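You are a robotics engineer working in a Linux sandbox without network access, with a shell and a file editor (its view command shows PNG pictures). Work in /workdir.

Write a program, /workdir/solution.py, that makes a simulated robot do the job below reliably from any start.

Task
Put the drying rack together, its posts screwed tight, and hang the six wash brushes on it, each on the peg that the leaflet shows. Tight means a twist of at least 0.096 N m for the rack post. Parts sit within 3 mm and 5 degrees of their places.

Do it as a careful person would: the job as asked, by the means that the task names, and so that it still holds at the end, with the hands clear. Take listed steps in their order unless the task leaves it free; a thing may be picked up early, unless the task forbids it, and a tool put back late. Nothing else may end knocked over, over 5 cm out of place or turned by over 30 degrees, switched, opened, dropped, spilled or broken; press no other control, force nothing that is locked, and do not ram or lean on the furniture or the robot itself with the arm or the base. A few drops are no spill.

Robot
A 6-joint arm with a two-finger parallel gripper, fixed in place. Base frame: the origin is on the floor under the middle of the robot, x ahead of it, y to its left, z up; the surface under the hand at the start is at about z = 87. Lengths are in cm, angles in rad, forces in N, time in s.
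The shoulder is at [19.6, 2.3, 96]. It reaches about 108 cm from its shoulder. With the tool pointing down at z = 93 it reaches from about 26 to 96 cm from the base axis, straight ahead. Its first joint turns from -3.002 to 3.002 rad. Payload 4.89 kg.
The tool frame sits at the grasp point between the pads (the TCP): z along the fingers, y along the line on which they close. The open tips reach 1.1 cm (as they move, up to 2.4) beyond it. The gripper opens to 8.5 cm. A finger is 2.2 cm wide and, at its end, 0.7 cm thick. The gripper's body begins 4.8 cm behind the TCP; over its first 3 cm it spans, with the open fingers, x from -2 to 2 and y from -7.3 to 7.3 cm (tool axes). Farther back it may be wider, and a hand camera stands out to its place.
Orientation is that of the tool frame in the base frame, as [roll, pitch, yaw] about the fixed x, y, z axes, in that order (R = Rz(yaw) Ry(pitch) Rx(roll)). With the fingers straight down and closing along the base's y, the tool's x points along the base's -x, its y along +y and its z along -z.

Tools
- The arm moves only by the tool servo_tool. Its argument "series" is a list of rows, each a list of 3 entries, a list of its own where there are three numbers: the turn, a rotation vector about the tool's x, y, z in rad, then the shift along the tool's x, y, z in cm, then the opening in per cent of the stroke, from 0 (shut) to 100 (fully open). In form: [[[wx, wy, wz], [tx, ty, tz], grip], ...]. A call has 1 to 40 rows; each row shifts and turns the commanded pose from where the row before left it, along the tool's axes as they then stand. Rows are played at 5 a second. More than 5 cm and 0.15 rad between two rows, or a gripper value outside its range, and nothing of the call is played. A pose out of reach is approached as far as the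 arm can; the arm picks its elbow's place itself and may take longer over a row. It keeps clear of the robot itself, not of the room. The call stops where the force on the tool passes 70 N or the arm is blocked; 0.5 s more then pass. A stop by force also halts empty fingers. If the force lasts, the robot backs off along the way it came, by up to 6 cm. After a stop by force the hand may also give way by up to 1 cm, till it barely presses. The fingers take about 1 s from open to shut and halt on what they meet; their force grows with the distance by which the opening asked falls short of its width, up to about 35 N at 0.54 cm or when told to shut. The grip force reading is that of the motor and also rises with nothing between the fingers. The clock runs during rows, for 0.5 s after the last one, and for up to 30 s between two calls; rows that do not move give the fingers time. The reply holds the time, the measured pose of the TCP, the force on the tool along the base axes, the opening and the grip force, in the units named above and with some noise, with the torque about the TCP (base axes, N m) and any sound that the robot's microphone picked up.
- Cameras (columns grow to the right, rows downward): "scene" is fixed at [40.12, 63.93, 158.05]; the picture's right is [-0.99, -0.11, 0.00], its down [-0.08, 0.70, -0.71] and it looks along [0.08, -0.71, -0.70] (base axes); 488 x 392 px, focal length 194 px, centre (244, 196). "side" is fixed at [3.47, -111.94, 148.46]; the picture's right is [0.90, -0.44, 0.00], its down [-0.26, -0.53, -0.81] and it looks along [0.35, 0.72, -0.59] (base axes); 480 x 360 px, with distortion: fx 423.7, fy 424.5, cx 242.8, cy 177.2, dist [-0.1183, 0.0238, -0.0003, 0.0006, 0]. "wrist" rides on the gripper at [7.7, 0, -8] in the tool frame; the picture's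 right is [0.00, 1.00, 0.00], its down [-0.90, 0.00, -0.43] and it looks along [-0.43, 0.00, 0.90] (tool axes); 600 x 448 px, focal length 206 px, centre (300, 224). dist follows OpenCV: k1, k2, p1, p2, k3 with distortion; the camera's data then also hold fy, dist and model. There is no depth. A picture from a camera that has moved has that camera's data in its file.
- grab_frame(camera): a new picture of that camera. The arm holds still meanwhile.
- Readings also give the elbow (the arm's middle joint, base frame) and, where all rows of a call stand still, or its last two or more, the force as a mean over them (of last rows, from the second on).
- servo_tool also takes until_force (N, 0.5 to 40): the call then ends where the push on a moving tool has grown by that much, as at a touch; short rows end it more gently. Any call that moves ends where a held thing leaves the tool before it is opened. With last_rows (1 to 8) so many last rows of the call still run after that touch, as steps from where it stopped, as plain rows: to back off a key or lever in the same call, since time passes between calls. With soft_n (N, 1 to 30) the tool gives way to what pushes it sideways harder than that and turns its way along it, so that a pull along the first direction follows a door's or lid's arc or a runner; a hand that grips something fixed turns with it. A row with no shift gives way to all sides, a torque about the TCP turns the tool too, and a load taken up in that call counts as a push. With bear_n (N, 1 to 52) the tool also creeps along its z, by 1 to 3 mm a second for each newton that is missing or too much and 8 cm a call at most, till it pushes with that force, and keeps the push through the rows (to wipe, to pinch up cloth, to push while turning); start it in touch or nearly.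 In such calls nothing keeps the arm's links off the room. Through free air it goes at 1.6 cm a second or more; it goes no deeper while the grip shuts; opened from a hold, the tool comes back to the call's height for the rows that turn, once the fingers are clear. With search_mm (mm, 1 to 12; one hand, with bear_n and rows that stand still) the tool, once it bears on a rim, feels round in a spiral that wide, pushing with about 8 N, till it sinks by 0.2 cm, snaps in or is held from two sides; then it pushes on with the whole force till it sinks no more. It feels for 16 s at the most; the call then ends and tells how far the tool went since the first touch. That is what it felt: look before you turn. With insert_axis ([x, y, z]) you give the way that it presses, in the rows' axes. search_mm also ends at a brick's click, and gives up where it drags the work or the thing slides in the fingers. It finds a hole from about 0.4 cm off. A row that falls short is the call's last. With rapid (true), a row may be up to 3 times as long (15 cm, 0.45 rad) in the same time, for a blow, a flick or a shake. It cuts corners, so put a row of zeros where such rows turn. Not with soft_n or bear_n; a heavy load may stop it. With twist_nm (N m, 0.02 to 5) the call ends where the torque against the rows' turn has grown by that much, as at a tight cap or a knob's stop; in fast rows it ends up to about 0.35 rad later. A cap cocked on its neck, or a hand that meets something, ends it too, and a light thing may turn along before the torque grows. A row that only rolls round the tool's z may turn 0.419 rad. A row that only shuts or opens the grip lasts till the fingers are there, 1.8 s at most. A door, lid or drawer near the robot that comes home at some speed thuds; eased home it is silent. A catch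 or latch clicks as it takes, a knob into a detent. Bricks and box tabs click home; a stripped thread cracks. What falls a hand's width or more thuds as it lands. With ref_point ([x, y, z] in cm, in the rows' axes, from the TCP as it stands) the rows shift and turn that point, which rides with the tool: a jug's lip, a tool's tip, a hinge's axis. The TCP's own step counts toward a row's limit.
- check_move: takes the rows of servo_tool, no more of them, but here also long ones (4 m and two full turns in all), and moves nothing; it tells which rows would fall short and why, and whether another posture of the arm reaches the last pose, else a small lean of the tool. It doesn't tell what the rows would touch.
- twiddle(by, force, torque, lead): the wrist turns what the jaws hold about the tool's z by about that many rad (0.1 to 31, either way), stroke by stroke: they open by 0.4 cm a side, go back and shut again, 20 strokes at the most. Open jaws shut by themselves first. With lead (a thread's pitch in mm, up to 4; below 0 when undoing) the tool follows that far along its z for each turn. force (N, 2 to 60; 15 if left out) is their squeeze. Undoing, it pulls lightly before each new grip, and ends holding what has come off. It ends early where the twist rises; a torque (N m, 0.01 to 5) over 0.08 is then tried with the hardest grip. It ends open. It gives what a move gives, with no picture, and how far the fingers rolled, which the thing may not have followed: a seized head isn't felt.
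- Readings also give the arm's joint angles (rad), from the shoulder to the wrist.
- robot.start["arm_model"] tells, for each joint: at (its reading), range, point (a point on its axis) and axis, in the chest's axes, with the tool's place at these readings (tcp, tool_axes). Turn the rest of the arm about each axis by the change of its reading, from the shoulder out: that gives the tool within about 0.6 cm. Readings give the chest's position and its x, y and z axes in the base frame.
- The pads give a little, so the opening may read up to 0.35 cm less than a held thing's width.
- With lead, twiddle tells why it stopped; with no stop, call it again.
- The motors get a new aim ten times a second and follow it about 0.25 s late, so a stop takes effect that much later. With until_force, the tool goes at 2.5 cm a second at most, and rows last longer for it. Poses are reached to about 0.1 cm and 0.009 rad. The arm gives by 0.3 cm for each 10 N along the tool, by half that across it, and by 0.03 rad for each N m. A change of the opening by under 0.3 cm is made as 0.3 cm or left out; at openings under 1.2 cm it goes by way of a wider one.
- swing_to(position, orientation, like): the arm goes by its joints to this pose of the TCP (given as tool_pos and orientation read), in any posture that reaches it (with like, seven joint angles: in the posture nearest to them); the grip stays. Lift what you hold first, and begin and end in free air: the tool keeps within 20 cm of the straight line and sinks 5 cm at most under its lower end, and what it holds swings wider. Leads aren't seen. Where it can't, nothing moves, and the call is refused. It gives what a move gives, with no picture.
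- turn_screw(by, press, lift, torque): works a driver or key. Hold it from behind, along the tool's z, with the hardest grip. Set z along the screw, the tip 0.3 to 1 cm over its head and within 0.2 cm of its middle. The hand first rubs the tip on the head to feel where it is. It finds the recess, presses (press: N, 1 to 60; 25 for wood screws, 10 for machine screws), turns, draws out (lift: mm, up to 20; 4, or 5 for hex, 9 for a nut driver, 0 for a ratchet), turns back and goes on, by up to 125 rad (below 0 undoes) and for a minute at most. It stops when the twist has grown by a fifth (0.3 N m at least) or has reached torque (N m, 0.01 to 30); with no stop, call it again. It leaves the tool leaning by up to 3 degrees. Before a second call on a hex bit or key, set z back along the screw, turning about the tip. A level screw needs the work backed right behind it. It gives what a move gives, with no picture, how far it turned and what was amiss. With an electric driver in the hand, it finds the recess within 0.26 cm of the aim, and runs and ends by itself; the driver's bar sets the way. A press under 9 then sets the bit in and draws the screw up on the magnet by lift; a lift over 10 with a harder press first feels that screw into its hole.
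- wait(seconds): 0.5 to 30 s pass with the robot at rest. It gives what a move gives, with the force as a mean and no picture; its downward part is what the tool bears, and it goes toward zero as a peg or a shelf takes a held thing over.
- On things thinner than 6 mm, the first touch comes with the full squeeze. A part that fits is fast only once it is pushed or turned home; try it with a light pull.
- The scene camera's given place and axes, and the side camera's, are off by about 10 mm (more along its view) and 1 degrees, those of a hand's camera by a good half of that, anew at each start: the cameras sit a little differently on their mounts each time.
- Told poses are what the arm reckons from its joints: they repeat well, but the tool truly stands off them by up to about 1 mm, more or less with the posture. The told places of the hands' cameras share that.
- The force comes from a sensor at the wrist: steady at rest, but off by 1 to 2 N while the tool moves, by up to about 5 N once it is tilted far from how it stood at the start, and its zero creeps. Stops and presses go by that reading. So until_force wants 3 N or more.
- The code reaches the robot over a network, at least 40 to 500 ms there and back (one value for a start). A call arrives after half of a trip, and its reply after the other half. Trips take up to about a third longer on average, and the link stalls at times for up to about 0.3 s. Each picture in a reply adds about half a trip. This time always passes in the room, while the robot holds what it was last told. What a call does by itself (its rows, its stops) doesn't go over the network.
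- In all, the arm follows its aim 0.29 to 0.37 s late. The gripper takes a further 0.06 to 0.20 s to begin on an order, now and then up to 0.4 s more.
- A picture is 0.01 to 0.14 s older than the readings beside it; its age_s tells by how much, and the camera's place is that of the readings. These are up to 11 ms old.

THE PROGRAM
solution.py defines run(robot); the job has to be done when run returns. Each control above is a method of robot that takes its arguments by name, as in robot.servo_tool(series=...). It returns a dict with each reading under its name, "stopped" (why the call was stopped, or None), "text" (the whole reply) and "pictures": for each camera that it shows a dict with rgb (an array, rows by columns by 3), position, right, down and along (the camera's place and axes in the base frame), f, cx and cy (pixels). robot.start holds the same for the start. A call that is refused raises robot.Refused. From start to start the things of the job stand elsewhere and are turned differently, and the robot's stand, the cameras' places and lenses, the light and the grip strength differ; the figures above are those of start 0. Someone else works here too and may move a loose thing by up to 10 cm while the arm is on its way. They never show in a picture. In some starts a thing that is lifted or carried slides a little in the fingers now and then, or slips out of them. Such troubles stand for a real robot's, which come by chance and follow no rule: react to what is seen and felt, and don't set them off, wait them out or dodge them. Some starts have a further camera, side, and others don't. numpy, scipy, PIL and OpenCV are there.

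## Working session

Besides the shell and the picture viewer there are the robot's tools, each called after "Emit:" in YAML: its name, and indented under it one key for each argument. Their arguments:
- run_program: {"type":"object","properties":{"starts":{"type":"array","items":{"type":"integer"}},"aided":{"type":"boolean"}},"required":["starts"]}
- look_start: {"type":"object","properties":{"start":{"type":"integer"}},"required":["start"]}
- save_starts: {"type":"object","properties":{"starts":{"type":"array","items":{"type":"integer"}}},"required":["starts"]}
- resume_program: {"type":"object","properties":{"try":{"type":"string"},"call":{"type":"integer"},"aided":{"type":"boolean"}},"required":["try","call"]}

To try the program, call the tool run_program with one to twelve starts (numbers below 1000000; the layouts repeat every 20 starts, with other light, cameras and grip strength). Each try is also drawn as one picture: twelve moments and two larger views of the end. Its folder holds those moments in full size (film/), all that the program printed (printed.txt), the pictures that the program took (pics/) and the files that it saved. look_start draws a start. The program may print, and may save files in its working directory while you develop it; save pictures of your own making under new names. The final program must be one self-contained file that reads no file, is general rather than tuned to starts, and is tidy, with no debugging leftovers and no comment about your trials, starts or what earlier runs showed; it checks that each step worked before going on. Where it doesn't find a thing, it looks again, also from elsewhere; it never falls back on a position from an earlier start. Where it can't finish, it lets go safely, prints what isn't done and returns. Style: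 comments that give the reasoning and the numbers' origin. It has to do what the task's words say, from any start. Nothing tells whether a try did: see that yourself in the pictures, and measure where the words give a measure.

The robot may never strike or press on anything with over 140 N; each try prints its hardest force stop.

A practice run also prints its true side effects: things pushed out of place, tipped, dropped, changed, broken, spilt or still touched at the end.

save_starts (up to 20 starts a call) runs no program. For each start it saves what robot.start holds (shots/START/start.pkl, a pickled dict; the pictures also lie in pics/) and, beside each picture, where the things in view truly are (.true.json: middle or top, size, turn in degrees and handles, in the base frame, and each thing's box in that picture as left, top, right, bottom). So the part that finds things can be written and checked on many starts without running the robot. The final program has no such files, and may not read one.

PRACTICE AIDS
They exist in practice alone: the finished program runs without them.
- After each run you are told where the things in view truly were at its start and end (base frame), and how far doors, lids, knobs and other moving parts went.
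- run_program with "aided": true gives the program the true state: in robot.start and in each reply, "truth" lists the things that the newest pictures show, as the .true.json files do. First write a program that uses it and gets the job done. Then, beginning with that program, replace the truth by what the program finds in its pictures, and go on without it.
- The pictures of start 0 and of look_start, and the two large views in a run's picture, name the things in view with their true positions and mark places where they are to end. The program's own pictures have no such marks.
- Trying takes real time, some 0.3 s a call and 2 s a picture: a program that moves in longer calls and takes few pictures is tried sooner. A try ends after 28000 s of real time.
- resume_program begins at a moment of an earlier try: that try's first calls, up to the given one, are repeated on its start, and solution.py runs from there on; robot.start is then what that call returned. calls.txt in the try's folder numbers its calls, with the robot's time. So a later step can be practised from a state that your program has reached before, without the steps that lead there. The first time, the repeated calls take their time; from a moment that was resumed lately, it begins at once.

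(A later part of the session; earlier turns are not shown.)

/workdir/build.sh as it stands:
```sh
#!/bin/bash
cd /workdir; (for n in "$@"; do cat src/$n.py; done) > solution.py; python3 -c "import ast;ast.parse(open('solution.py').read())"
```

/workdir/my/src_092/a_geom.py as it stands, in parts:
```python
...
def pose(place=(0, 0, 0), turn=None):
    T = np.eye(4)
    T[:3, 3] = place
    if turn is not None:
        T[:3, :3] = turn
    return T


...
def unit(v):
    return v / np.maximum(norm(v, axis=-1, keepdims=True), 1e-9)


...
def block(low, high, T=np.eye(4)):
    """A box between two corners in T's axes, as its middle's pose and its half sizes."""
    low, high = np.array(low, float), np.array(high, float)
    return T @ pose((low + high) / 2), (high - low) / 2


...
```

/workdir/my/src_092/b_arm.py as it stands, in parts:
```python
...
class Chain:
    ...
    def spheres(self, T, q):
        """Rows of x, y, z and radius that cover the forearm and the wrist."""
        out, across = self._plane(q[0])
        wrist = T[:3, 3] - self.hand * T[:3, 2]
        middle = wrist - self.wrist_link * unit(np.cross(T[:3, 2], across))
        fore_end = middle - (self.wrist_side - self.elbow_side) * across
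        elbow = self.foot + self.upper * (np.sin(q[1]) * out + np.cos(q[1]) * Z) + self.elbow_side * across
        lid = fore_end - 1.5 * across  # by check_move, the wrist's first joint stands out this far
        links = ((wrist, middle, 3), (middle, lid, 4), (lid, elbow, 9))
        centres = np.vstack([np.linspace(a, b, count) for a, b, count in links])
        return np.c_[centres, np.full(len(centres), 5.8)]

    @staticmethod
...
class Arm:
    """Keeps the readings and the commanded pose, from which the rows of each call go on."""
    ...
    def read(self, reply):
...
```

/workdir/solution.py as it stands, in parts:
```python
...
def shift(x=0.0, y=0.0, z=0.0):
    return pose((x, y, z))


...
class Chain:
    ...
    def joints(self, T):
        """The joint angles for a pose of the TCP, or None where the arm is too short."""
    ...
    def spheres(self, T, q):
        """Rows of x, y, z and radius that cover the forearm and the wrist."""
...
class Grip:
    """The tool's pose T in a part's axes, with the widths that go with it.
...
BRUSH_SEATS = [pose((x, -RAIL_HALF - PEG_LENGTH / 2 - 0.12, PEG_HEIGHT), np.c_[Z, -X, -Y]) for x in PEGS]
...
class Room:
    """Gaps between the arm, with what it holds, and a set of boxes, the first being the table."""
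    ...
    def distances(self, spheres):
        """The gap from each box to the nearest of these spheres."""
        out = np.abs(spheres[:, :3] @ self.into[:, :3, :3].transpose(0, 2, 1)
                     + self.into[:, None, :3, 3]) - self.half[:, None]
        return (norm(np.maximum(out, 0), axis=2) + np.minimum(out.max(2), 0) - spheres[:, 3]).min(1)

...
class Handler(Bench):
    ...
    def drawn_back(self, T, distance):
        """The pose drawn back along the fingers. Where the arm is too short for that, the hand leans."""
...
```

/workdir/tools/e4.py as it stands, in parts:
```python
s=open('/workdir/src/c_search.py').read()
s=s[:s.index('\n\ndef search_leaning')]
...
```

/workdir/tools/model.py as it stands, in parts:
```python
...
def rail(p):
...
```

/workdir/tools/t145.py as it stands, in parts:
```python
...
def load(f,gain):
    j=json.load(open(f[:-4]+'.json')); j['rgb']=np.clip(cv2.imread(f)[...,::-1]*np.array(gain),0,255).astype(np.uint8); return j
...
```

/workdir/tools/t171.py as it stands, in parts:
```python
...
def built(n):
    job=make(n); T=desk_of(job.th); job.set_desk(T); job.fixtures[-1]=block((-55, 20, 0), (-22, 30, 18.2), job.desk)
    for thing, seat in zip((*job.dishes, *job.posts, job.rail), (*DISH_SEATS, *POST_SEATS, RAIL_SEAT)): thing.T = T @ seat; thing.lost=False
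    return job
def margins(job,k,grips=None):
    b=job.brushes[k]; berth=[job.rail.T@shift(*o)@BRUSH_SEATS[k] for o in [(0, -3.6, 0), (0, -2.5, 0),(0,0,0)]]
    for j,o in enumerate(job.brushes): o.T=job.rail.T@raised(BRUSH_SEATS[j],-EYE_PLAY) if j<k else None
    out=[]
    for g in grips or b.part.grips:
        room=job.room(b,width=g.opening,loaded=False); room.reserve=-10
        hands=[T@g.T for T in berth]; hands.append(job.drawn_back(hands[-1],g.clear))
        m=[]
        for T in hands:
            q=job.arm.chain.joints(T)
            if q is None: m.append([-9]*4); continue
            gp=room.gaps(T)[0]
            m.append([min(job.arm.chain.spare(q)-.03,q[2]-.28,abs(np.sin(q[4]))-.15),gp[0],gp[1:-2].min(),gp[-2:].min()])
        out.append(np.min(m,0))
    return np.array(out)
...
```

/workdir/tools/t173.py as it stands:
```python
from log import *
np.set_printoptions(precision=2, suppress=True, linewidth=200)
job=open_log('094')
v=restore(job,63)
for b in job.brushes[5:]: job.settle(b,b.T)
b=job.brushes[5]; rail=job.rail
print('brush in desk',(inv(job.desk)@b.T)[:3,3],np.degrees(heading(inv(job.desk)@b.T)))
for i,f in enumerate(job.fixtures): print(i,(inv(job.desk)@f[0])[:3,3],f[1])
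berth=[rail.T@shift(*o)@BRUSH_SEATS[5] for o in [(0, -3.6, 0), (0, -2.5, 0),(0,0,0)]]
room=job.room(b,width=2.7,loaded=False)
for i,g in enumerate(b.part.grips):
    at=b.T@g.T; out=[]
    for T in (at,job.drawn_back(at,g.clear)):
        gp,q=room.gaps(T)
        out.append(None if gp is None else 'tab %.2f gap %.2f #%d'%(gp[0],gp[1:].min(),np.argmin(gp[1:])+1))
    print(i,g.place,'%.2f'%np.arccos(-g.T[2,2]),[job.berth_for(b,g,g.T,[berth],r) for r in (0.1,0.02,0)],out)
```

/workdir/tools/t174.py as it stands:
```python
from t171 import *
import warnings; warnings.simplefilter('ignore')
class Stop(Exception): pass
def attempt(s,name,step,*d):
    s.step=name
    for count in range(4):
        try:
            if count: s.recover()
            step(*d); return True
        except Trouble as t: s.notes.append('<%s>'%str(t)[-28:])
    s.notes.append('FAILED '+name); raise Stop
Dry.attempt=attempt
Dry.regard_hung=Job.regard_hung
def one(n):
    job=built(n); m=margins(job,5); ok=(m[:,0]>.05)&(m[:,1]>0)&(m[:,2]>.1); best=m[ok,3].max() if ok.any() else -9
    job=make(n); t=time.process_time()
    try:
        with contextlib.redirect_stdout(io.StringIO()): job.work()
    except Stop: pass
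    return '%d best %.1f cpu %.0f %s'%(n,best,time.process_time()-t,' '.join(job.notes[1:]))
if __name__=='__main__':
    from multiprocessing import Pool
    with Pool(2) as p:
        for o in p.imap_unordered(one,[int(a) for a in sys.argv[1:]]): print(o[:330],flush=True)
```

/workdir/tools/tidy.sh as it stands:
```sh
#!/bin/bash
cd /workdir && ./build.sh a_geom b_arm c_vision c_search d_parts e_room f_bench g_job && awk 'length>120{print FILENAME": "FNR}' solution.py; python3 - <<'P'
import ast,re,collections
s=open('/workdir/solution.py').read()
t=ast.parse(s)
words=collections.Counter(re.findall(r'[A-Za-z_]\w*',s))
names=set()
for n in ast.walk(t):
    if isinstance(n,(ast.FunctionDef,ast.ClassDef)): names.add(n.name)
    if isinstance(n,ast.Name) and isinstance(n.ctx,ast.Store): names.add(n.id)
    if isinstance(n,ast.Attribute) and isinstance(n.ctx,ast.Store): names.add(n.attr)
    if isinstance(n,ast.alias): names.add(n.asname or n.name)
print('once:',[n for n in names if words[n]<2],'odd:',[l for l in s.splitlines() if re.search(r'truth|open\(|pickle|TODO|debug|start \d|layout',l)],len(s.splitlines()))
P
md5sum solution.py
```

View /workdir/my/x.png

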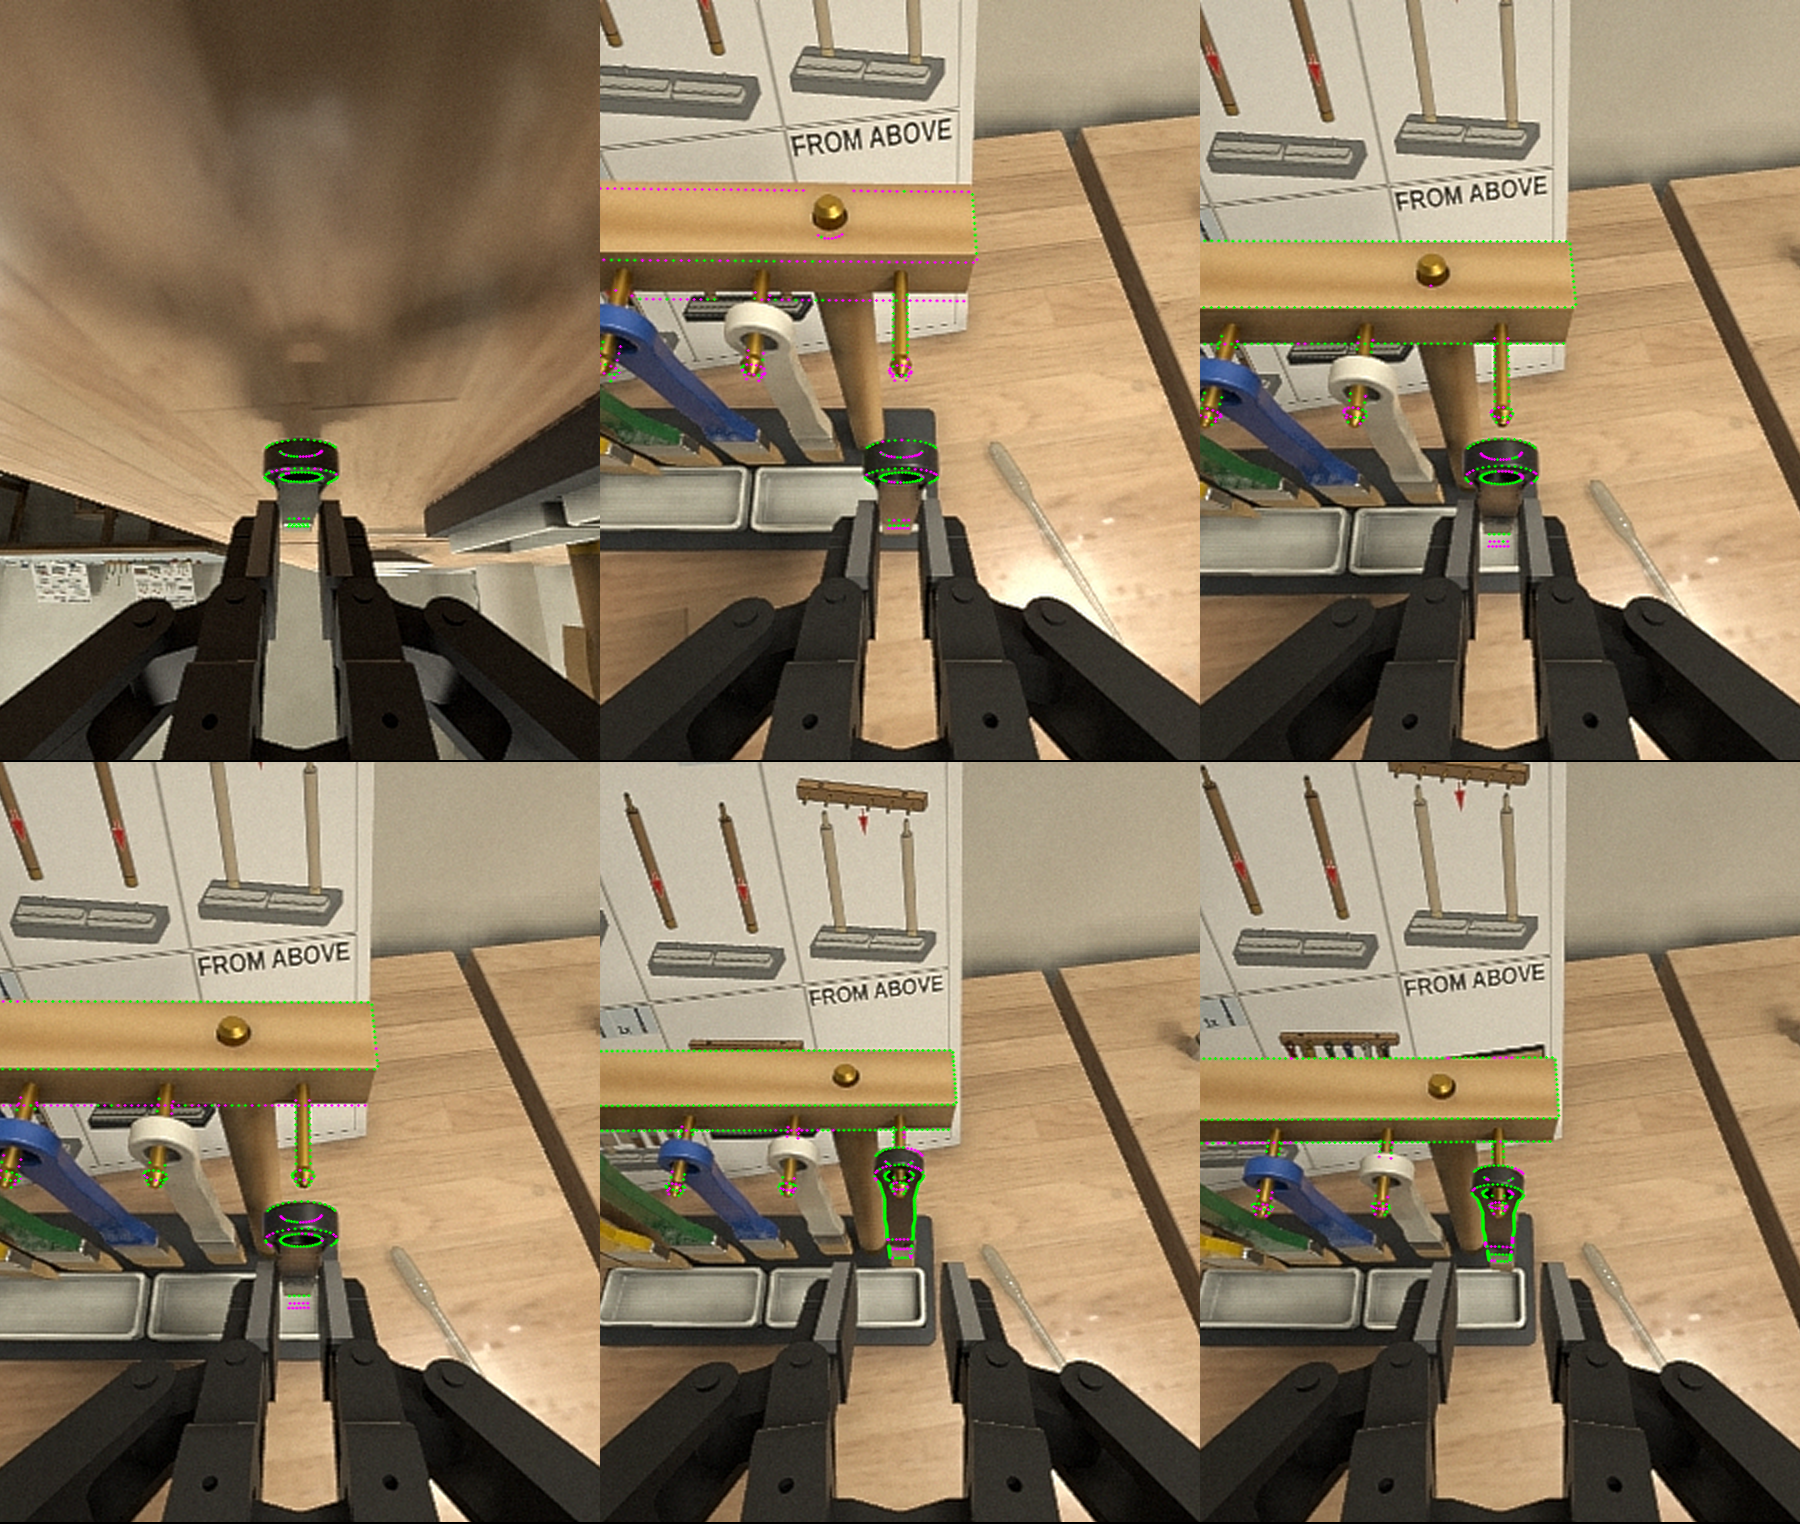

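```bash
cd /workdir && cp my/final_092.py solution.py; grep -l check_move src/*.py; for f in $(grep -l "robot.check_move" src/y*.py src/x*.py | tail -2); do echo "--- $f"; cat $f | head -60; done; cd tools; python3 t_093.py; cat > t177.py <<'E'
from t171 import *
job=built(17); b=job.brushes[5]
berth=[job.rail.T@shift(*o)@BRUSH_SEATS[5] for o in [(0, -3.6, 0),(0,0,0)]]
for lean_,fl in ((0.2,0),(0.35,0),(0.5,0),(0.65,0),(0,np.pi)):
    g=Grip((-4.5,0,-0.88),1.37,2.7,lean_,fl)
    T=job.drawn_back(berth[-1]@g.T,5); q=job.arm.chain.joints(T); sp=job.arm.chain.spheres(T,q)
    room=Room(job.arm,[])
    d=[room.distances(s[None])[0] for s in sp]
    print(lean_,q,np.argmin(d),np.round(d,1),sp[np.argmin(d)])
E
python3 t177.py
```

```text
src/b_arm.py
src/y17.py
src/y7.py
--- src/y17.py


def run(robot):
    import pickle, re
    arm = Arm(robot)
    room = Room(arm, [block((-200, -200, 0), (200, 200, 50))], width=2.75)
    rng = np.random.default_rng(5)
    def gap(T):
        g, q = room.gaps(T)
        return None if g is None else g[1:].min()
    out = []
    tries = 0
    while len(out) < 400 and tries < 400000:
        tries += 1
        tilt = rng.choice([0, rng.uniform(0, 1.4), rng.uniform(0.9, 1.4)])
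        T = pose((rng.uniform(-30, 45), rng.uniform(-85, -22), rng.uniform(90, 120))) @ hand_turn(rng.uniform(-np.pi, np.pi), tilt * rng.choice([-1, 1]))
        g = gap(T)
        if g is None or not 3.0 < g < 4.0:
            continue
        if not room.passes(arm.aim, T, np.array([0, 2.0, 2.0])):
            continue
        lead = arm.way(arm.aim, T, stride=8, swing=0.35)
        if len(lead) > 14:
            continue
        march, U = [], T
        for _ in range(26):
            gs = [gap(pose(0.1 * a) @ U) for a in np.eye(3)]
            g = gap(U)
            if g is None or any(x is None for x in gs):
                break
            d = -np.array([x - g for x in gs]) / 0.1
            if norm(d) < 0.2:
                break
            U = pose(d / norm(d) ** 2 * 0.22) @ U
            if gap(U) is None:
                break
            march.append(U)
        if len(march) < 22:
            continue
        rows, aim = [], arm.aim
        for U in lead + march:
            s = step_between(aim, U); aim = U
            rows.append([s[3:].tolist(), s[:3].tolist(), 100])
        try:
            text = robot.check_move(series=rows)["text"]
        except robot.Refused as e:
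            print('refused', e); continue
        out.append((lead, march, text))
        if len(out) < 6:
            print(len(lead), text[:400])
    pickle.dump(out, open('mast.pkl', 'wb'))
    print(len(out), tries)
--- src/y7.py
def run(robot):
    a=Arm(robot); st=robot.start
    def row(A,B):
        s=step_between(A,B); return [s[3:].tolist(),s[:3].tolist(),100]
    R=a.T[:3,:3]
    r=robot.check_move(series=[row(a.T,pose((0,-52,128),R))]); print(r)
    r=robot.check_move(series=[row(a.T,pose((30,-52,118),R))]); print(r)
    out=[]
    for x in range(-30,41,10):
        line=''
        for y in range(-20,-81,-10):
            P=[a.T,pose((30,-45,100),R)]+[pose((x,y,z),R) for z in range(92,140,2)]
            ok=[a.chain.spare(a.chain.joints(p))>0.02 for p in P]
            n=ok.index(False) if False in ok else len(P); P=P[:n]
            if n<3: line+='   --   '; continue
            r=robot.check_move(series=[row(A,B) for A,B in zip(P,P[1:])])
            out.append((x,y,[p[2,3] for p in P[1:]],r['text']))
    pickle.dump(out,open('probe.pkl','wb'))
    for i in range(3): a.go(pose((30,-45,112),R@spin(X,0.4*i)[:3,:3])); 
564 dish [0.14 0.09] rail 0.09 posts [0.11 0.15] brush y [ 0.09  0.16  0.13  0.1   0.17 -0.07] z -0.37 max 0.41 yaw 1.0
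566 dish [0.07 0.06] rail 0.09 posts [0.04 0.07] brush y [ 0.04 -0.03  0.    0.04  0.17 -0.09] z -0.37 max 0.41 yaw 1.0
567 dish [0.06 0.09] rail 0.05 posts [0.17 0.14] brush y [ 0.2  -0.03  0.04  0.    0.17 -0.06] z -0.37 max 0.42 yaw 1.0
568 dish [0.13 0.08] rail 0.09 posts [0.04 0.17] brush y [-0.26 -0.03 -0.1  -0.06  0.17 -0.1 ] z -0.37 max 0.45 yaw 1.0
569 dish [0.07 0.13] rail 0.01 posts [0.14 0.08] brush y [0.07 0.07 0.22 0.15 0.16 0.16] z -0.37 max 0.43 yaw 1.0
570 dish [0.08 0.08] rail 0.06 posts [0.14 0.07] brush y [ 0.14  0.17  0.    0.34  0.07 -0.2 ] z -0.37 max 0.5 yaw 1.0
572 dish [0.05 0.05] rail 0.03 posts [0.17 0.07] brush y [0.07 0.2  0.12 0.18 0.31 0.17] z -0.34 max 0.49 yaw 0.0
573 dish [0.11 0.09] rail 0.1 posts [0.18 0.07] brush y [ 0.2  -0.13 -0.16 -0.2   0.17 -0.26] z -0.27 max 0.38 yaw 2.0
574 dish [0.14 0.06] rail 0.09 posts [0.11 0.06] brush y [0.09 0.16 0.13 0.2  0.16 0.14] z -0.37 max 0.43 yaw 1.0
575 dish [0.09 0.08] rail 0.07 posts [0.08 0.16] brush y [-0.11 -0.07 -0.02  0.02  0.06  0.01] z -0.37 max 0.39 yaw 1.0
577 dish [0.12 0.14] rail 0.01 posts [0.19 0.04] brush y [ 0.02  0.28 -0.04  0.04  0.08 -0.05] z -0.35 max 0.39 yaw 0.0
578 dish [0.05 0.05] rail 0.08 posts [0.1  0.12] brush y [ 0.17  0.17 -0.02  0.17  0.27  0.28] z -0.37 max 0.47 yaw 0.0
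0.2 [-1.95  0.55  2.02  3.79  2.55  2.84] 14 [23.2 21.8 20.5 20.5 17.7 15.5 13.8 13.8 11.4  9.   6.7  4.3  2.   0.1 -1.2 -1.1] [ -2.72 -23.42 128.02   5.8 ]
0.35 [-1.93  0.42  2.03  3.44  2.47  2.66] 13 [24.3 22.1 20.  20.  17.1 14.8 13.1 13.1 10.2  7.4  4.5  1.9 -0.3 -1.2 -0.2  1. ] [ -1.91 -22.15 127.28   5.8 ]
0.5 [-1.9   0.32  1.99  3.12  2.37  2.55] 12 [26.  23.3 20.7 20.7 17.7 15.2 13.6 13.6 10.2  6.9  3.7  0.9 -0.6  0.1  1.5  2.8] [ -1.61 -22.94 126.48   5.8 ]
0.65 [-1.86  0.26  1.91  2.85  2.25  2.47] 12 [28.3 25.2 22.2 22.2 19.2 16.8 15.1 15.1 11.3  7.6  4.1  1.4  0.3  1.3  2.6  4.3] [ -0.41 -22.18 128.79   5.8 ]
0 [-1.96  0.75  1.93  4.25  2.58  0.  ] 15 [22.9 22.9 22.9 22.9 20.3 18.4 16.6 16.6 14.7 12.7 10.7  8.8  6.8  4.8  2.9  1.2] [ -4.21 -27.1  127.14   5.8 ]
```

```bash
cd /workdir && ls runs/*/mast.pkl; grep -l "mast.pkl" tools/*.py; f=$(grep -l "mast.pkl" tools/*.py | tail -1); cat $f | head -50; python3 - <<'E'
import pickle,glob
for f in glob.glob('/workdir/runs/*/mast.pkl'):
    o=pickle.load(open(f,'rb')); print(f,len(o))
    for a in o[:3]: print(len(a[0]),len(a[1]),a[2][:500])
E
```

```text
runs/055_start1/mast.pkl
tools/t91.py
tools/t92.py
tools/t93.py
tools/t95.py
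from dev import *
import pickle,glob,re,collections
L=load('a_geom','b_arm','c_vision','c_search','d_parts','e_room','f_bench','g_job'); globals().update(L)
st=pickle.load(open('/workdir/shots/1/start.pkl','rb'))
class R: start=st
arm=Arm(R); ch=arm.chain
room=Room(arm,[block((-200,-200,0),(200,200,50))],width=8.5)
D=pickle.load(open(glob.glob('/workdir/runs/055*/mast.pkl')[0],'rb'))
by=collections.defaultdict(list)
for lead,march,text in D:
    m=re.search(r'row (\d+): ([^;]*); short by ([\d.]+) cm and ([\d.]+)',text); P=lead+march
    if not m: continue
    k=int(m.group(1))-1
    if k<len(lead) or float(m.group(3))>1.0: continue
    d=unit(P[k][:3,3]-P[k-1][:3,3]); T=pose(-d*float(m.group(3)))@P[k]; q=ch.joints(T)
    if q is None or q[4]<0.6: continue
    sp=ch.spheres(T,q); d=np.array([room.distances(s[None])[1:] for s in sp]); i,j=np.unravel_index(d.argmin(),d.shape)
    by[(int(i),int(j))].append(min(d.min(),room.gaps(T)[0][1:].min()))
for k in sorted(by): a=np.array(by[k]); print(k,len(a),np.percentile(a,[0,25,50,75,100]).round(2))
T=pose([31.21,-37.3,95.58],Rotation.from_euler('xyz',[-3.123,-1.238,-0.003]).as_matrix()); print(room.gaps(T))
/workdir/runs/055_start1/mast.pkl 400
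7 26 would fall short: row 33 (row 33: the arm would meet the robot's body; short by 0.4 cm and 0.0 rad; no clear posture reaches the last pose from here; it does with the tool turned by [0.175, 0.122, -0.157] rad about the base axes)
7 26 every row is in reach
8 26 every row is in reach
```

```bash
cd /workdir/tools && python3 t95.py 2>&1 | head -30; cat > t178.py <<'E'
from dev import *
import pickle,glob,re,collections
L=load('a_geom','b_arm','c_vision','c_search','d_parts','e_room','f_bench','g_job'); globals().update(L)
st=pickle.load(open('/workdir/shots/1/start.pkl','rb'))
class R: start=st
arm=Arm(R); ch=arm.chain
room=Room(arm,[block((-200,-200,0),(200,200,50))],width=8.5)
D=pickle.load(open(glob.glob('/workdir/runs/055*/mast.pkl')[0],'rb'))
rows=[]
for lead,march,text in D:
    m=re.search(r'row (\d+): ([^;]*); short by ([\d.]+) cm and ([\d.]+)',text); P=lead+march
    hit=bool(m)
    if m:
        k=int(m.group(1))-1
        if k<len(lead) or float(m.group(3))>1.0: continue
        d=unit(P[k][:3,3]-P[k-1][:3,3]); T=pose(-d*float(m.group(3)))@P[k]
    else: T=P[-1]
    q=ch.joints(T)
    if q is None or q[4]<0.6: continue
    sp=ch.spheres(T,q); d=np.array([room.distances(s[None])[1:] for s in sp]); i,j=np.unravel_index(d.argmin(),d.shape)
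    if i>=8 and j==0: rows.append((i,hit,round(d.min(),2),q[:3].round(2),sp[i,:3].round(1)))
for r in sorted(rows,key=lambda r:(r[0],r[2])): print(*r)
E
python3 t178.py | awk 'NR%2==0' | head -90
```

```text
(0, 0) 5 [-2.02 -0.98 -0.88 -0.42  0.42]
(6, 0) 66 [-1.26 -0.85 -0.68 -0.53  2.36]
(6, 1) 6 [-1.13 -1.01 -0.73 -0.26  0.56]
(8, 0) 17 [-0.72 -0.26 -0.15 -0.08  0.03]
(8, 1) 5 [-1.4  -1.06 -0.48 -0.24  0.22]
(9, 0) 21 [-1.55 -1.31 -1.2  -1.06 -0.79]
(9, 1) 3 [-0.69 -0.56 -0.43 -0.17  0.1 ]
(10, 0) 1 [-3.38 -3.38 -3.38 -3.38 -3.38]
(10, 1) 2 [-1.21 -0.97 -0.73 -0.49 -0.26]
(11, 0) 9 [-3.23 -3.18 -3.17 -3.17 -3.11]
(12, 0) 13 [-2.95 -2.62 -2.5  -2.2  -1.76]
(13, 0) 32 [-0.48 -0.46 -0.43 -0.37 -0.27]
(14, 0) 44 [-0.82 -0.78 -0.76 -0.72 -0.56]
(15, 0) 73 [-1.8  -1.69 -1.67 -1.64 -1.29]
(array([44.2  , -0.622,  8.539]), array([-1.872,  0.017,  2.36 ,  1.642,  2.686,  0.788]))
8 True -0.64 [-1.87  0.1   2.41] [ -1.8 -23.1 110.5]
8 True -0.36 [-1.85 -0.18  2.23] [ -0.9 -21.8 122. ]
8 True -0.22 [-1.85 -0.28  1.76] [ -0.7 -21.3 140.1]
8 True -0.16 [-1.85 -0.24  2.18] [ -0.6 -20.8 124.9]
8 True -0.12 [-1.85 -0.23  2.21] [ -0.5 -20.6 123.7]
8 True -0.09 [-1.85 -0.23  2.23] [ -0.5 -20.4 123. ]
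8 True -0.08 [-1.85 -0.26  2.14] [ -0.5 -20.6 126.6]
8 True 0.0 [-1.85 -0.32  1.95] [ -0.4 -20.  134.1]
9 True -1.55 [-1.92 -0.16  1.88] [ -2.  -20.9 133.5]
9 True -1.48 [-1.91 -0.16  1.91] [ -1.9 -20.9 132.5]
9 True -1.32 [-1.91 -0.16  1.9 ] [ -1.7 -20.7 133.1]
9 True -1.27 [-1.91 -0.16  1.92] [ -1.7 -20.6 132.5]
9 True -1.23 [-1.91 -0.17  1.83] [ -1.6 -20.6 135.2]
9 True -1.2 [-1.9  -0.04  2.23] [ -1.6 -20.9 121.5]
9 True -1.18 [-1.91 -0.17  1.64] [ -1.6 -20.5 141.1]
9 True -1.14 [-1.9  -0.01  2.27] [ -1.6 -21.  119.7]
9 True -1.05 [-1.9  -0.18  1.76] [ -1.5 -20.4 137.5]
9 True -0.95 [-1.89 -0.02  2.27] [ -1.4 -20.7 120.1]
9 True -0.79 [-1.89  0.02  2.32] [ -1.2 -20.7 118. ]
10 False -3.52 [-2.01 -0.03  1.5 ] [ -4.  -20.8 140.9]
10 False -3.46 [-2.   -0.03  1.68] [ -3.9 -20.9 136.4]
10 True -3.38 [-2.    0.    1.95] [ -3.8 -20.7 129.4]
10 False -3.17 [-2.    0.14  2.24] [ -3.6 -20.6 120.3]
10 False -3.05 [-1.99  0.07  2.13] [ -3.5 -20.8 124. ]
10 False -2.96 [-1.98  0.06  2.1 ] [ -3.4 -20.9 124.8]
10 False -2.85 [-1.98 -0.01  1.88] [ -3.3 -20.9 131.4]
10 False -2.76 [-1.98 -0.03  1.74] [ -3.2 -20.9 135.2]
10 False -2.74 [-1.98  0.09  2.16] [ -3.2 -20.8 123. ]
10 False -2.7 [-1.97 -0.01  1.9 ] [ -3.1 -20.9 130.7]
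10 False -2.64 [-1.97  0.08  2.15] [ -3.1 -20.9 123.3]
11 False -3.26 [-2.    0.1   1.69] [ -3.7 -21.  134.1]
11 False -3.26 [-2.    0.15  1.95] [ -3.7 -21.  128.3]
11 True -3.2 [-2.    0.09  1.65] [ -3.7 -21.1 135. ]
11 True -3.18 [-2.    0.08  1.43] [ -3.7 -21.1 139.3]
11 False -3.17 [-2.    0.11  1.81] [ -3.6 -21.  131.6]
11 True -3.17 [-2.    0.12  1.83] [ -3.6 -21.  131. ]
11 True -3.16 [-2.    0.09  1.61] [ -3.6 -21.1 135.8]
11 True -3.11 [-2.    0.22  2.15] [ -3.5 -20.7 123.5]
11 False -3.08 [-2.    0.11  1.78] [ -3.6 -21.1 132.1]
11 False -3.07 [-2.    0.18  2.07] [ -3.5 -20.8 125.5]
11 False -3.01 [-1.99  0.08  1.47] [ -3.5 -21.1 138.8]
11 False -2.99 [-1.99  0.11  1.81] [ -3.5 -21.1 131.6]
11 False -2.97 [-1.99  0.08  1.58] [ -3.4 -21.  136.6]
11 False -2.95 [-1.99  0.13  1.88] [ -3.5 -21.2 129.9]
11 False -2.9 [-1.99  0.18  2.06] [ -3.4 -20.9 125.8]
11 False -2.79 [-1.98  0.17  2.05] [ -3.3 -21.  126. ]
11 False -2.74 [-1.98  0.09  1.33] [ -3.2 -21.1 141.3]
11 False -2.69 [-1.98  0.1   1.79] [ -3.2 -21.  132. ]
11 False -2.65 [-1.98  0.2   2.12] [ -3.1 -20.9 124.2]
11 False -2.53 [-1.97  0.08  1.41] [ -3.  -21.1 139.9]
11 False -2.49 [-1.97  0.12  1.88] [ -2.9 -21.  130. ]
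12 False -3.04 [-2.    0.21  1.58] [ -3.6 -21.2 134.4]
12 False -3.0 [-2.    0.22  1.67] [ -3.5 -21.2 132.9]
12 True -2.95 [-2.    0.2   1.28] [ -3.5 -21.2 138.9]
12 True -2.91 [-2.    0.2   1.34] [ -3.4 -21.2 138.1]
12 False -2.87 [-1.99  0.22  1.64] [ -3.4 -21.2 133.3]
12 False -2.67 [-1.99  0.2   1.42] [ -3.2 -21.3 137. ]
12 True -2.62 [-1.98  0.23  1.8 ] [ -3.1 -21.1 130.8]
12 True -2.57 [-1.98  0.23  1.76] [ -3.1 -21.4 131.3]
12 False -2.56 [-1.98  0.2   1.35] [ -3.1 -21.3 138. ]
12 True -2.5 [-1.98  0.24  1.81] [ -3.  -21.2 130.6]
12 False -2.47 [-1.98  0.2   1.33] [ -3.  -21.3 138.2]
12 True -2.45 [-1.98  0.24  1.82] [ -3.  -21.2 130.4]
12 False -2.32 [-1.97  0.21  1.6 ] [ -2.8 -21.3 134.1]
12 True -2.2 [-1.97  0.26  1.92] [ -2.7 -21.1 128.7]
12 True -1.82 [-1.95  0.27  2.02] [ -2.3 -21.  127.2]
13 True -0.48 [-1.9   0.31  1.28] [ -1.  -21.5 136.3]
13 True -0.48 [-1.9   0.31  1.29] [ -1.  -21.5 136.3]
13 True -0.47 [-1.9   0.31  1.32] [ -1.  -21.5 136. ]
13 True -0.46 [-1.9   0.31  1.45] [ -1.  -21.5 134.6]
13 True -0.46 [-1.9   0.31  1.35] [ -1.  -21.5 135.6]
13 True -0.46 [-1.9   0.31  1.13] [ -1.  -21.6 137.7]
13 True -0.45 [-1.9   0.31  1.4 ] [ -1.  -21.5 135.2]
13 True -0.44 [-1.9   0.31  1.61] [ -0.9 -21.2 133. ]
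13 True -0.43 [-1.9   0.32  1.6 ] [ -0.9 -21.3 133.1]
13 True -0.42 [-1.9   0.31  1.54] [ -0.9 -21.3 133.7]
13 True -0.41 [-1.9   0.33  1.68] [ -0.9 -21.5 132. ]
13 True -0.37 [-1.89  0.33  1.68] [ -0.9 -21.7 132. ]
13 True -0.37 [-1.9   0.34  1.83] [ -0.9 -21.3 130.4]
13 True -0.35 [-1.9   0.34  1.81] [ -0.8 -21.2 130.7]
13 True -0.34 [-1.89  0.34  1.78] [ -0.8 -21.4 131. ]
13 True -0.33 [-1.9   0.35  1.89] [ -0.8 -21.2 129.8]
14 True -0.82 [-1.92  0.44  0.99] [ -1.4 -21.7 135.1]
14 True -0.81 [-1.92  0.44  0.97] [ -1.4 -21.8 135.2]
14 True -0.8 [-1.92  0.44  1.38] [ -1.4 -21.7 133.2]
14 True -0.79 [-1.92  0.44  1.34] [ -1.4 -21.7 133.4]
14 True -0.79 [-1.92  0.44  1.19] [ -1.4 -21.7 134.2]
14 True -0.78 [-1.92  0.44  1.1 ] [ -1.4 -21.7 134.6]
14 True -0.78 [-1.92  0.44  1.41] [ -1.3 -21.6 133.1]
14 True -0.78 [-1.92  0.44  0.88] [ -1.4 -21.8 135.6]
```

```bash
cd /workdir && cp my/src_092/d_parts.py src/d_parts.py && python3 - <<'E'
p='/workdir/src/b_arm.py'; s=open(p).read()
old="""        return np.c_[centres, np.full(len(centres), 5.8)]
"""
new="""        return np.c_[centres, np.repeat([5.8, 4.3, 5.8], [10, 3, 3])]  # the forearm is slimmer than the joints
"""
assert old in s; open(p,'w').write(s.replace(old,new))
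E
cd tools; sed -i 's/room.reserve=-10/room.reserve=0/; s/if q is None: m.append(\[-9\]\*4); continue/if q is None or room.gaps(T)[0] is None: m.append([-9]*4); continue/' t171.py; python3 t171.py 9 12 17 2>&1 | grep -v Gimbal; python3 t173.py | sed -n 6,40p | cut -c1-130; timeout 500 python3 t174.py 9 12 17 $(seq 2002 4 2042) $(seq 2003 4 2043) | sed 's/< has to be taken another way>/<again>/g'
```

```text
9 desk [ 35.3 -63.2  87. ] yaw -134 foot [6. 0.] rel [-25.11 -64.98]| k0 n19/19 mast 7.9 k3 n21/21 mast 5.6 k4 n21/21 mast 4.6 k5 n21/21 mast 3.5
12 desk [ 38.  -68.4  87. ] yaw -137 foot [5.99 0.  ] rel [-23.24 -71.86]| k0 n17/17 mast 10.1 k3 n21/21 mast 6.7 k4 n21/21 mast 5.6 k5 n21/21 mast 4.9
17 desk [ 27.  -67.8  87. ] yaw -144 foot [ 5.99 -0.02] rel [-22.84 -67.18]| k0 n17/17 mast 6.9 k3 n21/21 mast 3.7 k4 n12/21 mast 2.5 k5 n4/21 mast 1.2
0 [-4.5   0.   -0.88] 0.35 [None, None, None] ['tab 0.77 gap 1.46 #4', 'tab 5.47 gap 3.40 #3']
1 [-4.5   0.   -0.88] 0.50 [None, None, None] ['tab 0.79 gap 1.33 #4', 'tab 5.18 gap 1.67 #3']
2 [-4.5   0.   -0.88] 0.20 [None, None, None] ['tab 0.74 gap 1.60 #4', 'tab 5.64 gap 4.55 #4']
3 [-4.5   0.   -0.88] 0.65 [None, 0, 0] ['tab 0.80 gap -0.07 #3', 'tab 4.78 gap 0.28 #3']
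4 [-4.5  0.  -0.2] 0.35 [None, None, None] ['tab 1.45 gap 1.69 #4', 'tab 6.15 gap 3.40 #3']
5 [-4.5  0.  -0.2] 0.50 [None, None, None] ['tab 1.47 gap 1.68 #4', 'tab 5.86 gap 1.67 #3']
6 [-4.5  0.  -0.2] 0.20 [None, None, None] ['tab 1.42 gap 1.71 #4', 'tab 6.32 gap 5.22 #4']
7 [-4.5  0.  -0.2] 0.65 [None, 0, 0] ['tab 1.48 gap 0.46 #3', 'tab 5.46 gap 0.28 #3']
8 [-3.    0.   -0.88] 0.35 [None, None, None] ['tab 0.77 gap 0.08 #4', 'tab 5.47 gap 1.93 #3']
9 [-3.    0.   -0.88] 0.50 [None, None, None] ['tab 0.79 gap 0.07 #4', 'tab 5.18 gap 0.20 #3']
10 [-3.    0.   -0.88] 0.20 [None, None, None] ['tab 0.74 gap 0.11 #4', 'tab 5.64 gap 3.96 #3']
11 [-3.    0.   -0.88] 0.65 [0, 0, 0] ['tab 0.80 gap -0.91 #3', 'tab 4.78 gap -1.19 #3']
12 [-3.   0.  -0.2] 0.35 [None, None, None] ['tab 1.45 gap 0.42 #4', 'tab 6.15 gap 1.93 #3']
13 [-3.   0.  -0.2] 0.50 [None, None, None] ['tab 1.47 gap 0.43 #4', 'tab 5.86 gap 0.20 #3']
14 [-3.   0.  -0.2] 0.20 [None, None, None] ['tab 1.42 gap 0.41 #4', 'tab 6.32 gap 3.96 #3']
15 [-3.   0.  -0.2] 0.65 [0, 0, 0] ['tab 1.48 gap -0.30 #3', 'tab 5.46 gap -1.19 #3']
16 [-4.5  0.  -0.2] 0.00 [None, None, None] ['tab 1.36 gap 1.76 #4', 'tab 6.36 gap 5.54 #4']
17 [-4.5  0.  -0.2] 0.00 [None, None, None] ['tab 1.36 gap 1.76 #4', 'tab 6.36 gap 5.54 #4']
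18 [-4.5  0.  -0.2] 0.35 [None, None, None] ['tab 1.45 gap 2.16 #4', 'tab 6.15 gap 5.34 #5']
19 [-4.5  0.  -0.2] 0.35 [None, None, None] ['tab 1.45 gap 2.16 #4', 'tab 6.15 gap 5.34 #5']
20 [-4.5  0.  -0.2] 0.35 [None, None, None] ['tab 1.45 gap 1.69 #4', 'tab 6.15 gap 3.40 #3']
21 [-4.5  0.  -0.2] 0.35 [None, None, None] ['tab 1.45 gap 1.69 #4', 'tab 6.15 gap 4.96 #4']
22 [-2.2  0.  -0.2] 0.00 [None, None, None] ['tab 1.36 gap 0.16 #4', 'tab 6.36 gap 5.16 #4']
23 [-2.2  0.  -0.2] 0.00 [None, 0, 0] ['tab 1.36 gap 0.16 #4', 'tab 6.36 gap 5.16 #4']
24 [-2.2  0.  -0.2] 0.35 [None, None, None] ['tab 1.45 gap 0.74 #4', 'tab 6.15 gap 5.70 #4']
25 [-2.2  0.  -0.2] 0.35 [None, None, None] ['tab 1.45 gap 0.74 #4', 'tab 6.15 gap 5.70 #4']
26 [-2.2  0.  -0.2] 0.35 [None, None, None] ['tab 1.45 gap 0.25 #4', 'tab 6.15 gap 1.15 #3']
27 [-2.2  0.  -0.2] 0.35 [None, None, None] ['tab 1.45 gap 0.25 #4', 'tab 6.15 gap 5.05 #4']
9 best 3.5 cpu 5 post:g1 yell:g21 blue:g21 blac:g21
12 best 4.9 cpu 6 post:g5 red :g1 yell:g21
17 best 1.2 cpu 6 yell:g21 whit:g27 blac:g7
2006 best 1.2 cpu 7 red :g21 yell:g21 gree:g21 whit:g27 blac:g2 <again> blac:g15
2002 best 0.9 cpu 19 red :g21 yell:g21 gree:g21 blue:g21 whit:g17 <again> whit:g5 <again> blac:g15
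2014 best 0.7 cpu 10 yell:g21 blue:g27 <again> whit:g15 <again> blac:g15
2010 best 1.3 cpu 16 red :g1 gree:g21 whit:g12 blac:g3
2018 best 1.3 cpu 6 yell:g21 blue:g21 whit:g1 blac:g23
2022 best 2.3 cpu 8 red :g21 yell:g21 gree:g21 blue:g21 blac:g2 <again> blac:g5
2026 best 1.1 cpu 8 yell:g21 <again> whit:g5 blac:g7
2030 best 1.0 cpu 6 yell:g21 blue:g21 whit:g1 blac:g23
2034 best 1.4 cpu 7 red :g21 yell:g1 blue:g21 whit:g21 blac:g17 <again> blac:g15
2042 best 2.0 cpu 6 red :g21 yell:g21 gree:g21 blue:g21 blac:g23
2038 best 0.9 cpu 14 post:g2 red :g21 yell:g21 gree:g21 blue:g21 whit:g1 <again> blac:g15 <ay leads to [ 14. -66. 105.]> <ay leads to [ 14. -66. 105.]> <ay leads to [ 14. -66. 105.]> FAILED black brush
2003 best 0.5 cpu 8 red :g21 gree:g21 blue:g1 whit:g23 blac:g23
2007 best 0.9 cpu 9 yell:g21 blue:g21 <again> whit:g5 <again> blac:g15
2011 best 1.9 cpu 7 red :g21 yell:g21 gree:g21 blue:g21 blac:g2 <again> blac:g15
2015 best 1.2 cpu 7 red :g21 gree:g21 whit:g27 blac:g23
2019 best 0.7 cpu 8 yell:g21 blue:g27 whit:g3 <again> blac:g15
2023 best 1.5 cpu 7 red :g21 yell:g21 blue:g21 whit:g1 blac:g17 <again> blac:g15
2027 best 1.2 cpu 6 yell:g21 blue:g21 whit:g1 blac:g3
2031 best 1.1 cpu 6 yell:g21 whit:g1 blac:g3
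2035 best 1.3 cpu 7 red :g21 blue:g21 whit:g2 blac:g17 <again> blac:g15
2039 best 0.7 cpu 6 blue:g1 whit:g23 blac:g7
2043 best 1.1 cpu 8 yell:g21 blue:g21 <again> whit:g5 <again> blac:g15
```

```bash
cd /workdir && (cd tools; timeout 200 python3 dry.py 2038 2>&1 | grep -v Gimbal | cut -c1-400); diff -r src my/src_092; tools/tidy.sh && cp solution.py my/final_097.py && rm -rf my/src_097 && cp -r src my/src_097
```

```text
(19, 17)2038 rows 2074 cpu 15 short -9.4 cal8 post:g2 red :g21 yell:g21 gree:g21 blue:g21 whit:g1 blac:g15 blac:g7 bad  near 
   black brush: the black brush has to be taken another way x1; black brush: no clear way leads to [ 14. -66. 105.] x2; black brush: the black brush does not hang square x1
diff -r src/b_arm.py my/src_092/b_arm.py
84c84
<         return np.c_[centres, np.repeat([5.8, 4.3, 5.8], [10, 3, 3])]  # the forearm is slimmer than the joints
---
>         return np.c_[centres, np.full(len(centres), 5.8)]
diff -r src/e_room.py my/src_092/e_room.py
63,65c63
<         gaps = self.distances(np.vstack([hand, self.arm.chain.spheres(T, q)]))
<         gaps[-len(MAST):] -= 7.0 * self.reserve  # tipping the hand by 0.1 rad brings the arm up to 0.7 cm nearer
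<         return gaps, q
---
>         return self.distances(np.vstack([hand, self.arm.chain.spheres(T, q)])), q
once: [] odd: [] 2209
47e33562cb10d5367f1d491d65116aed  solution.py
```

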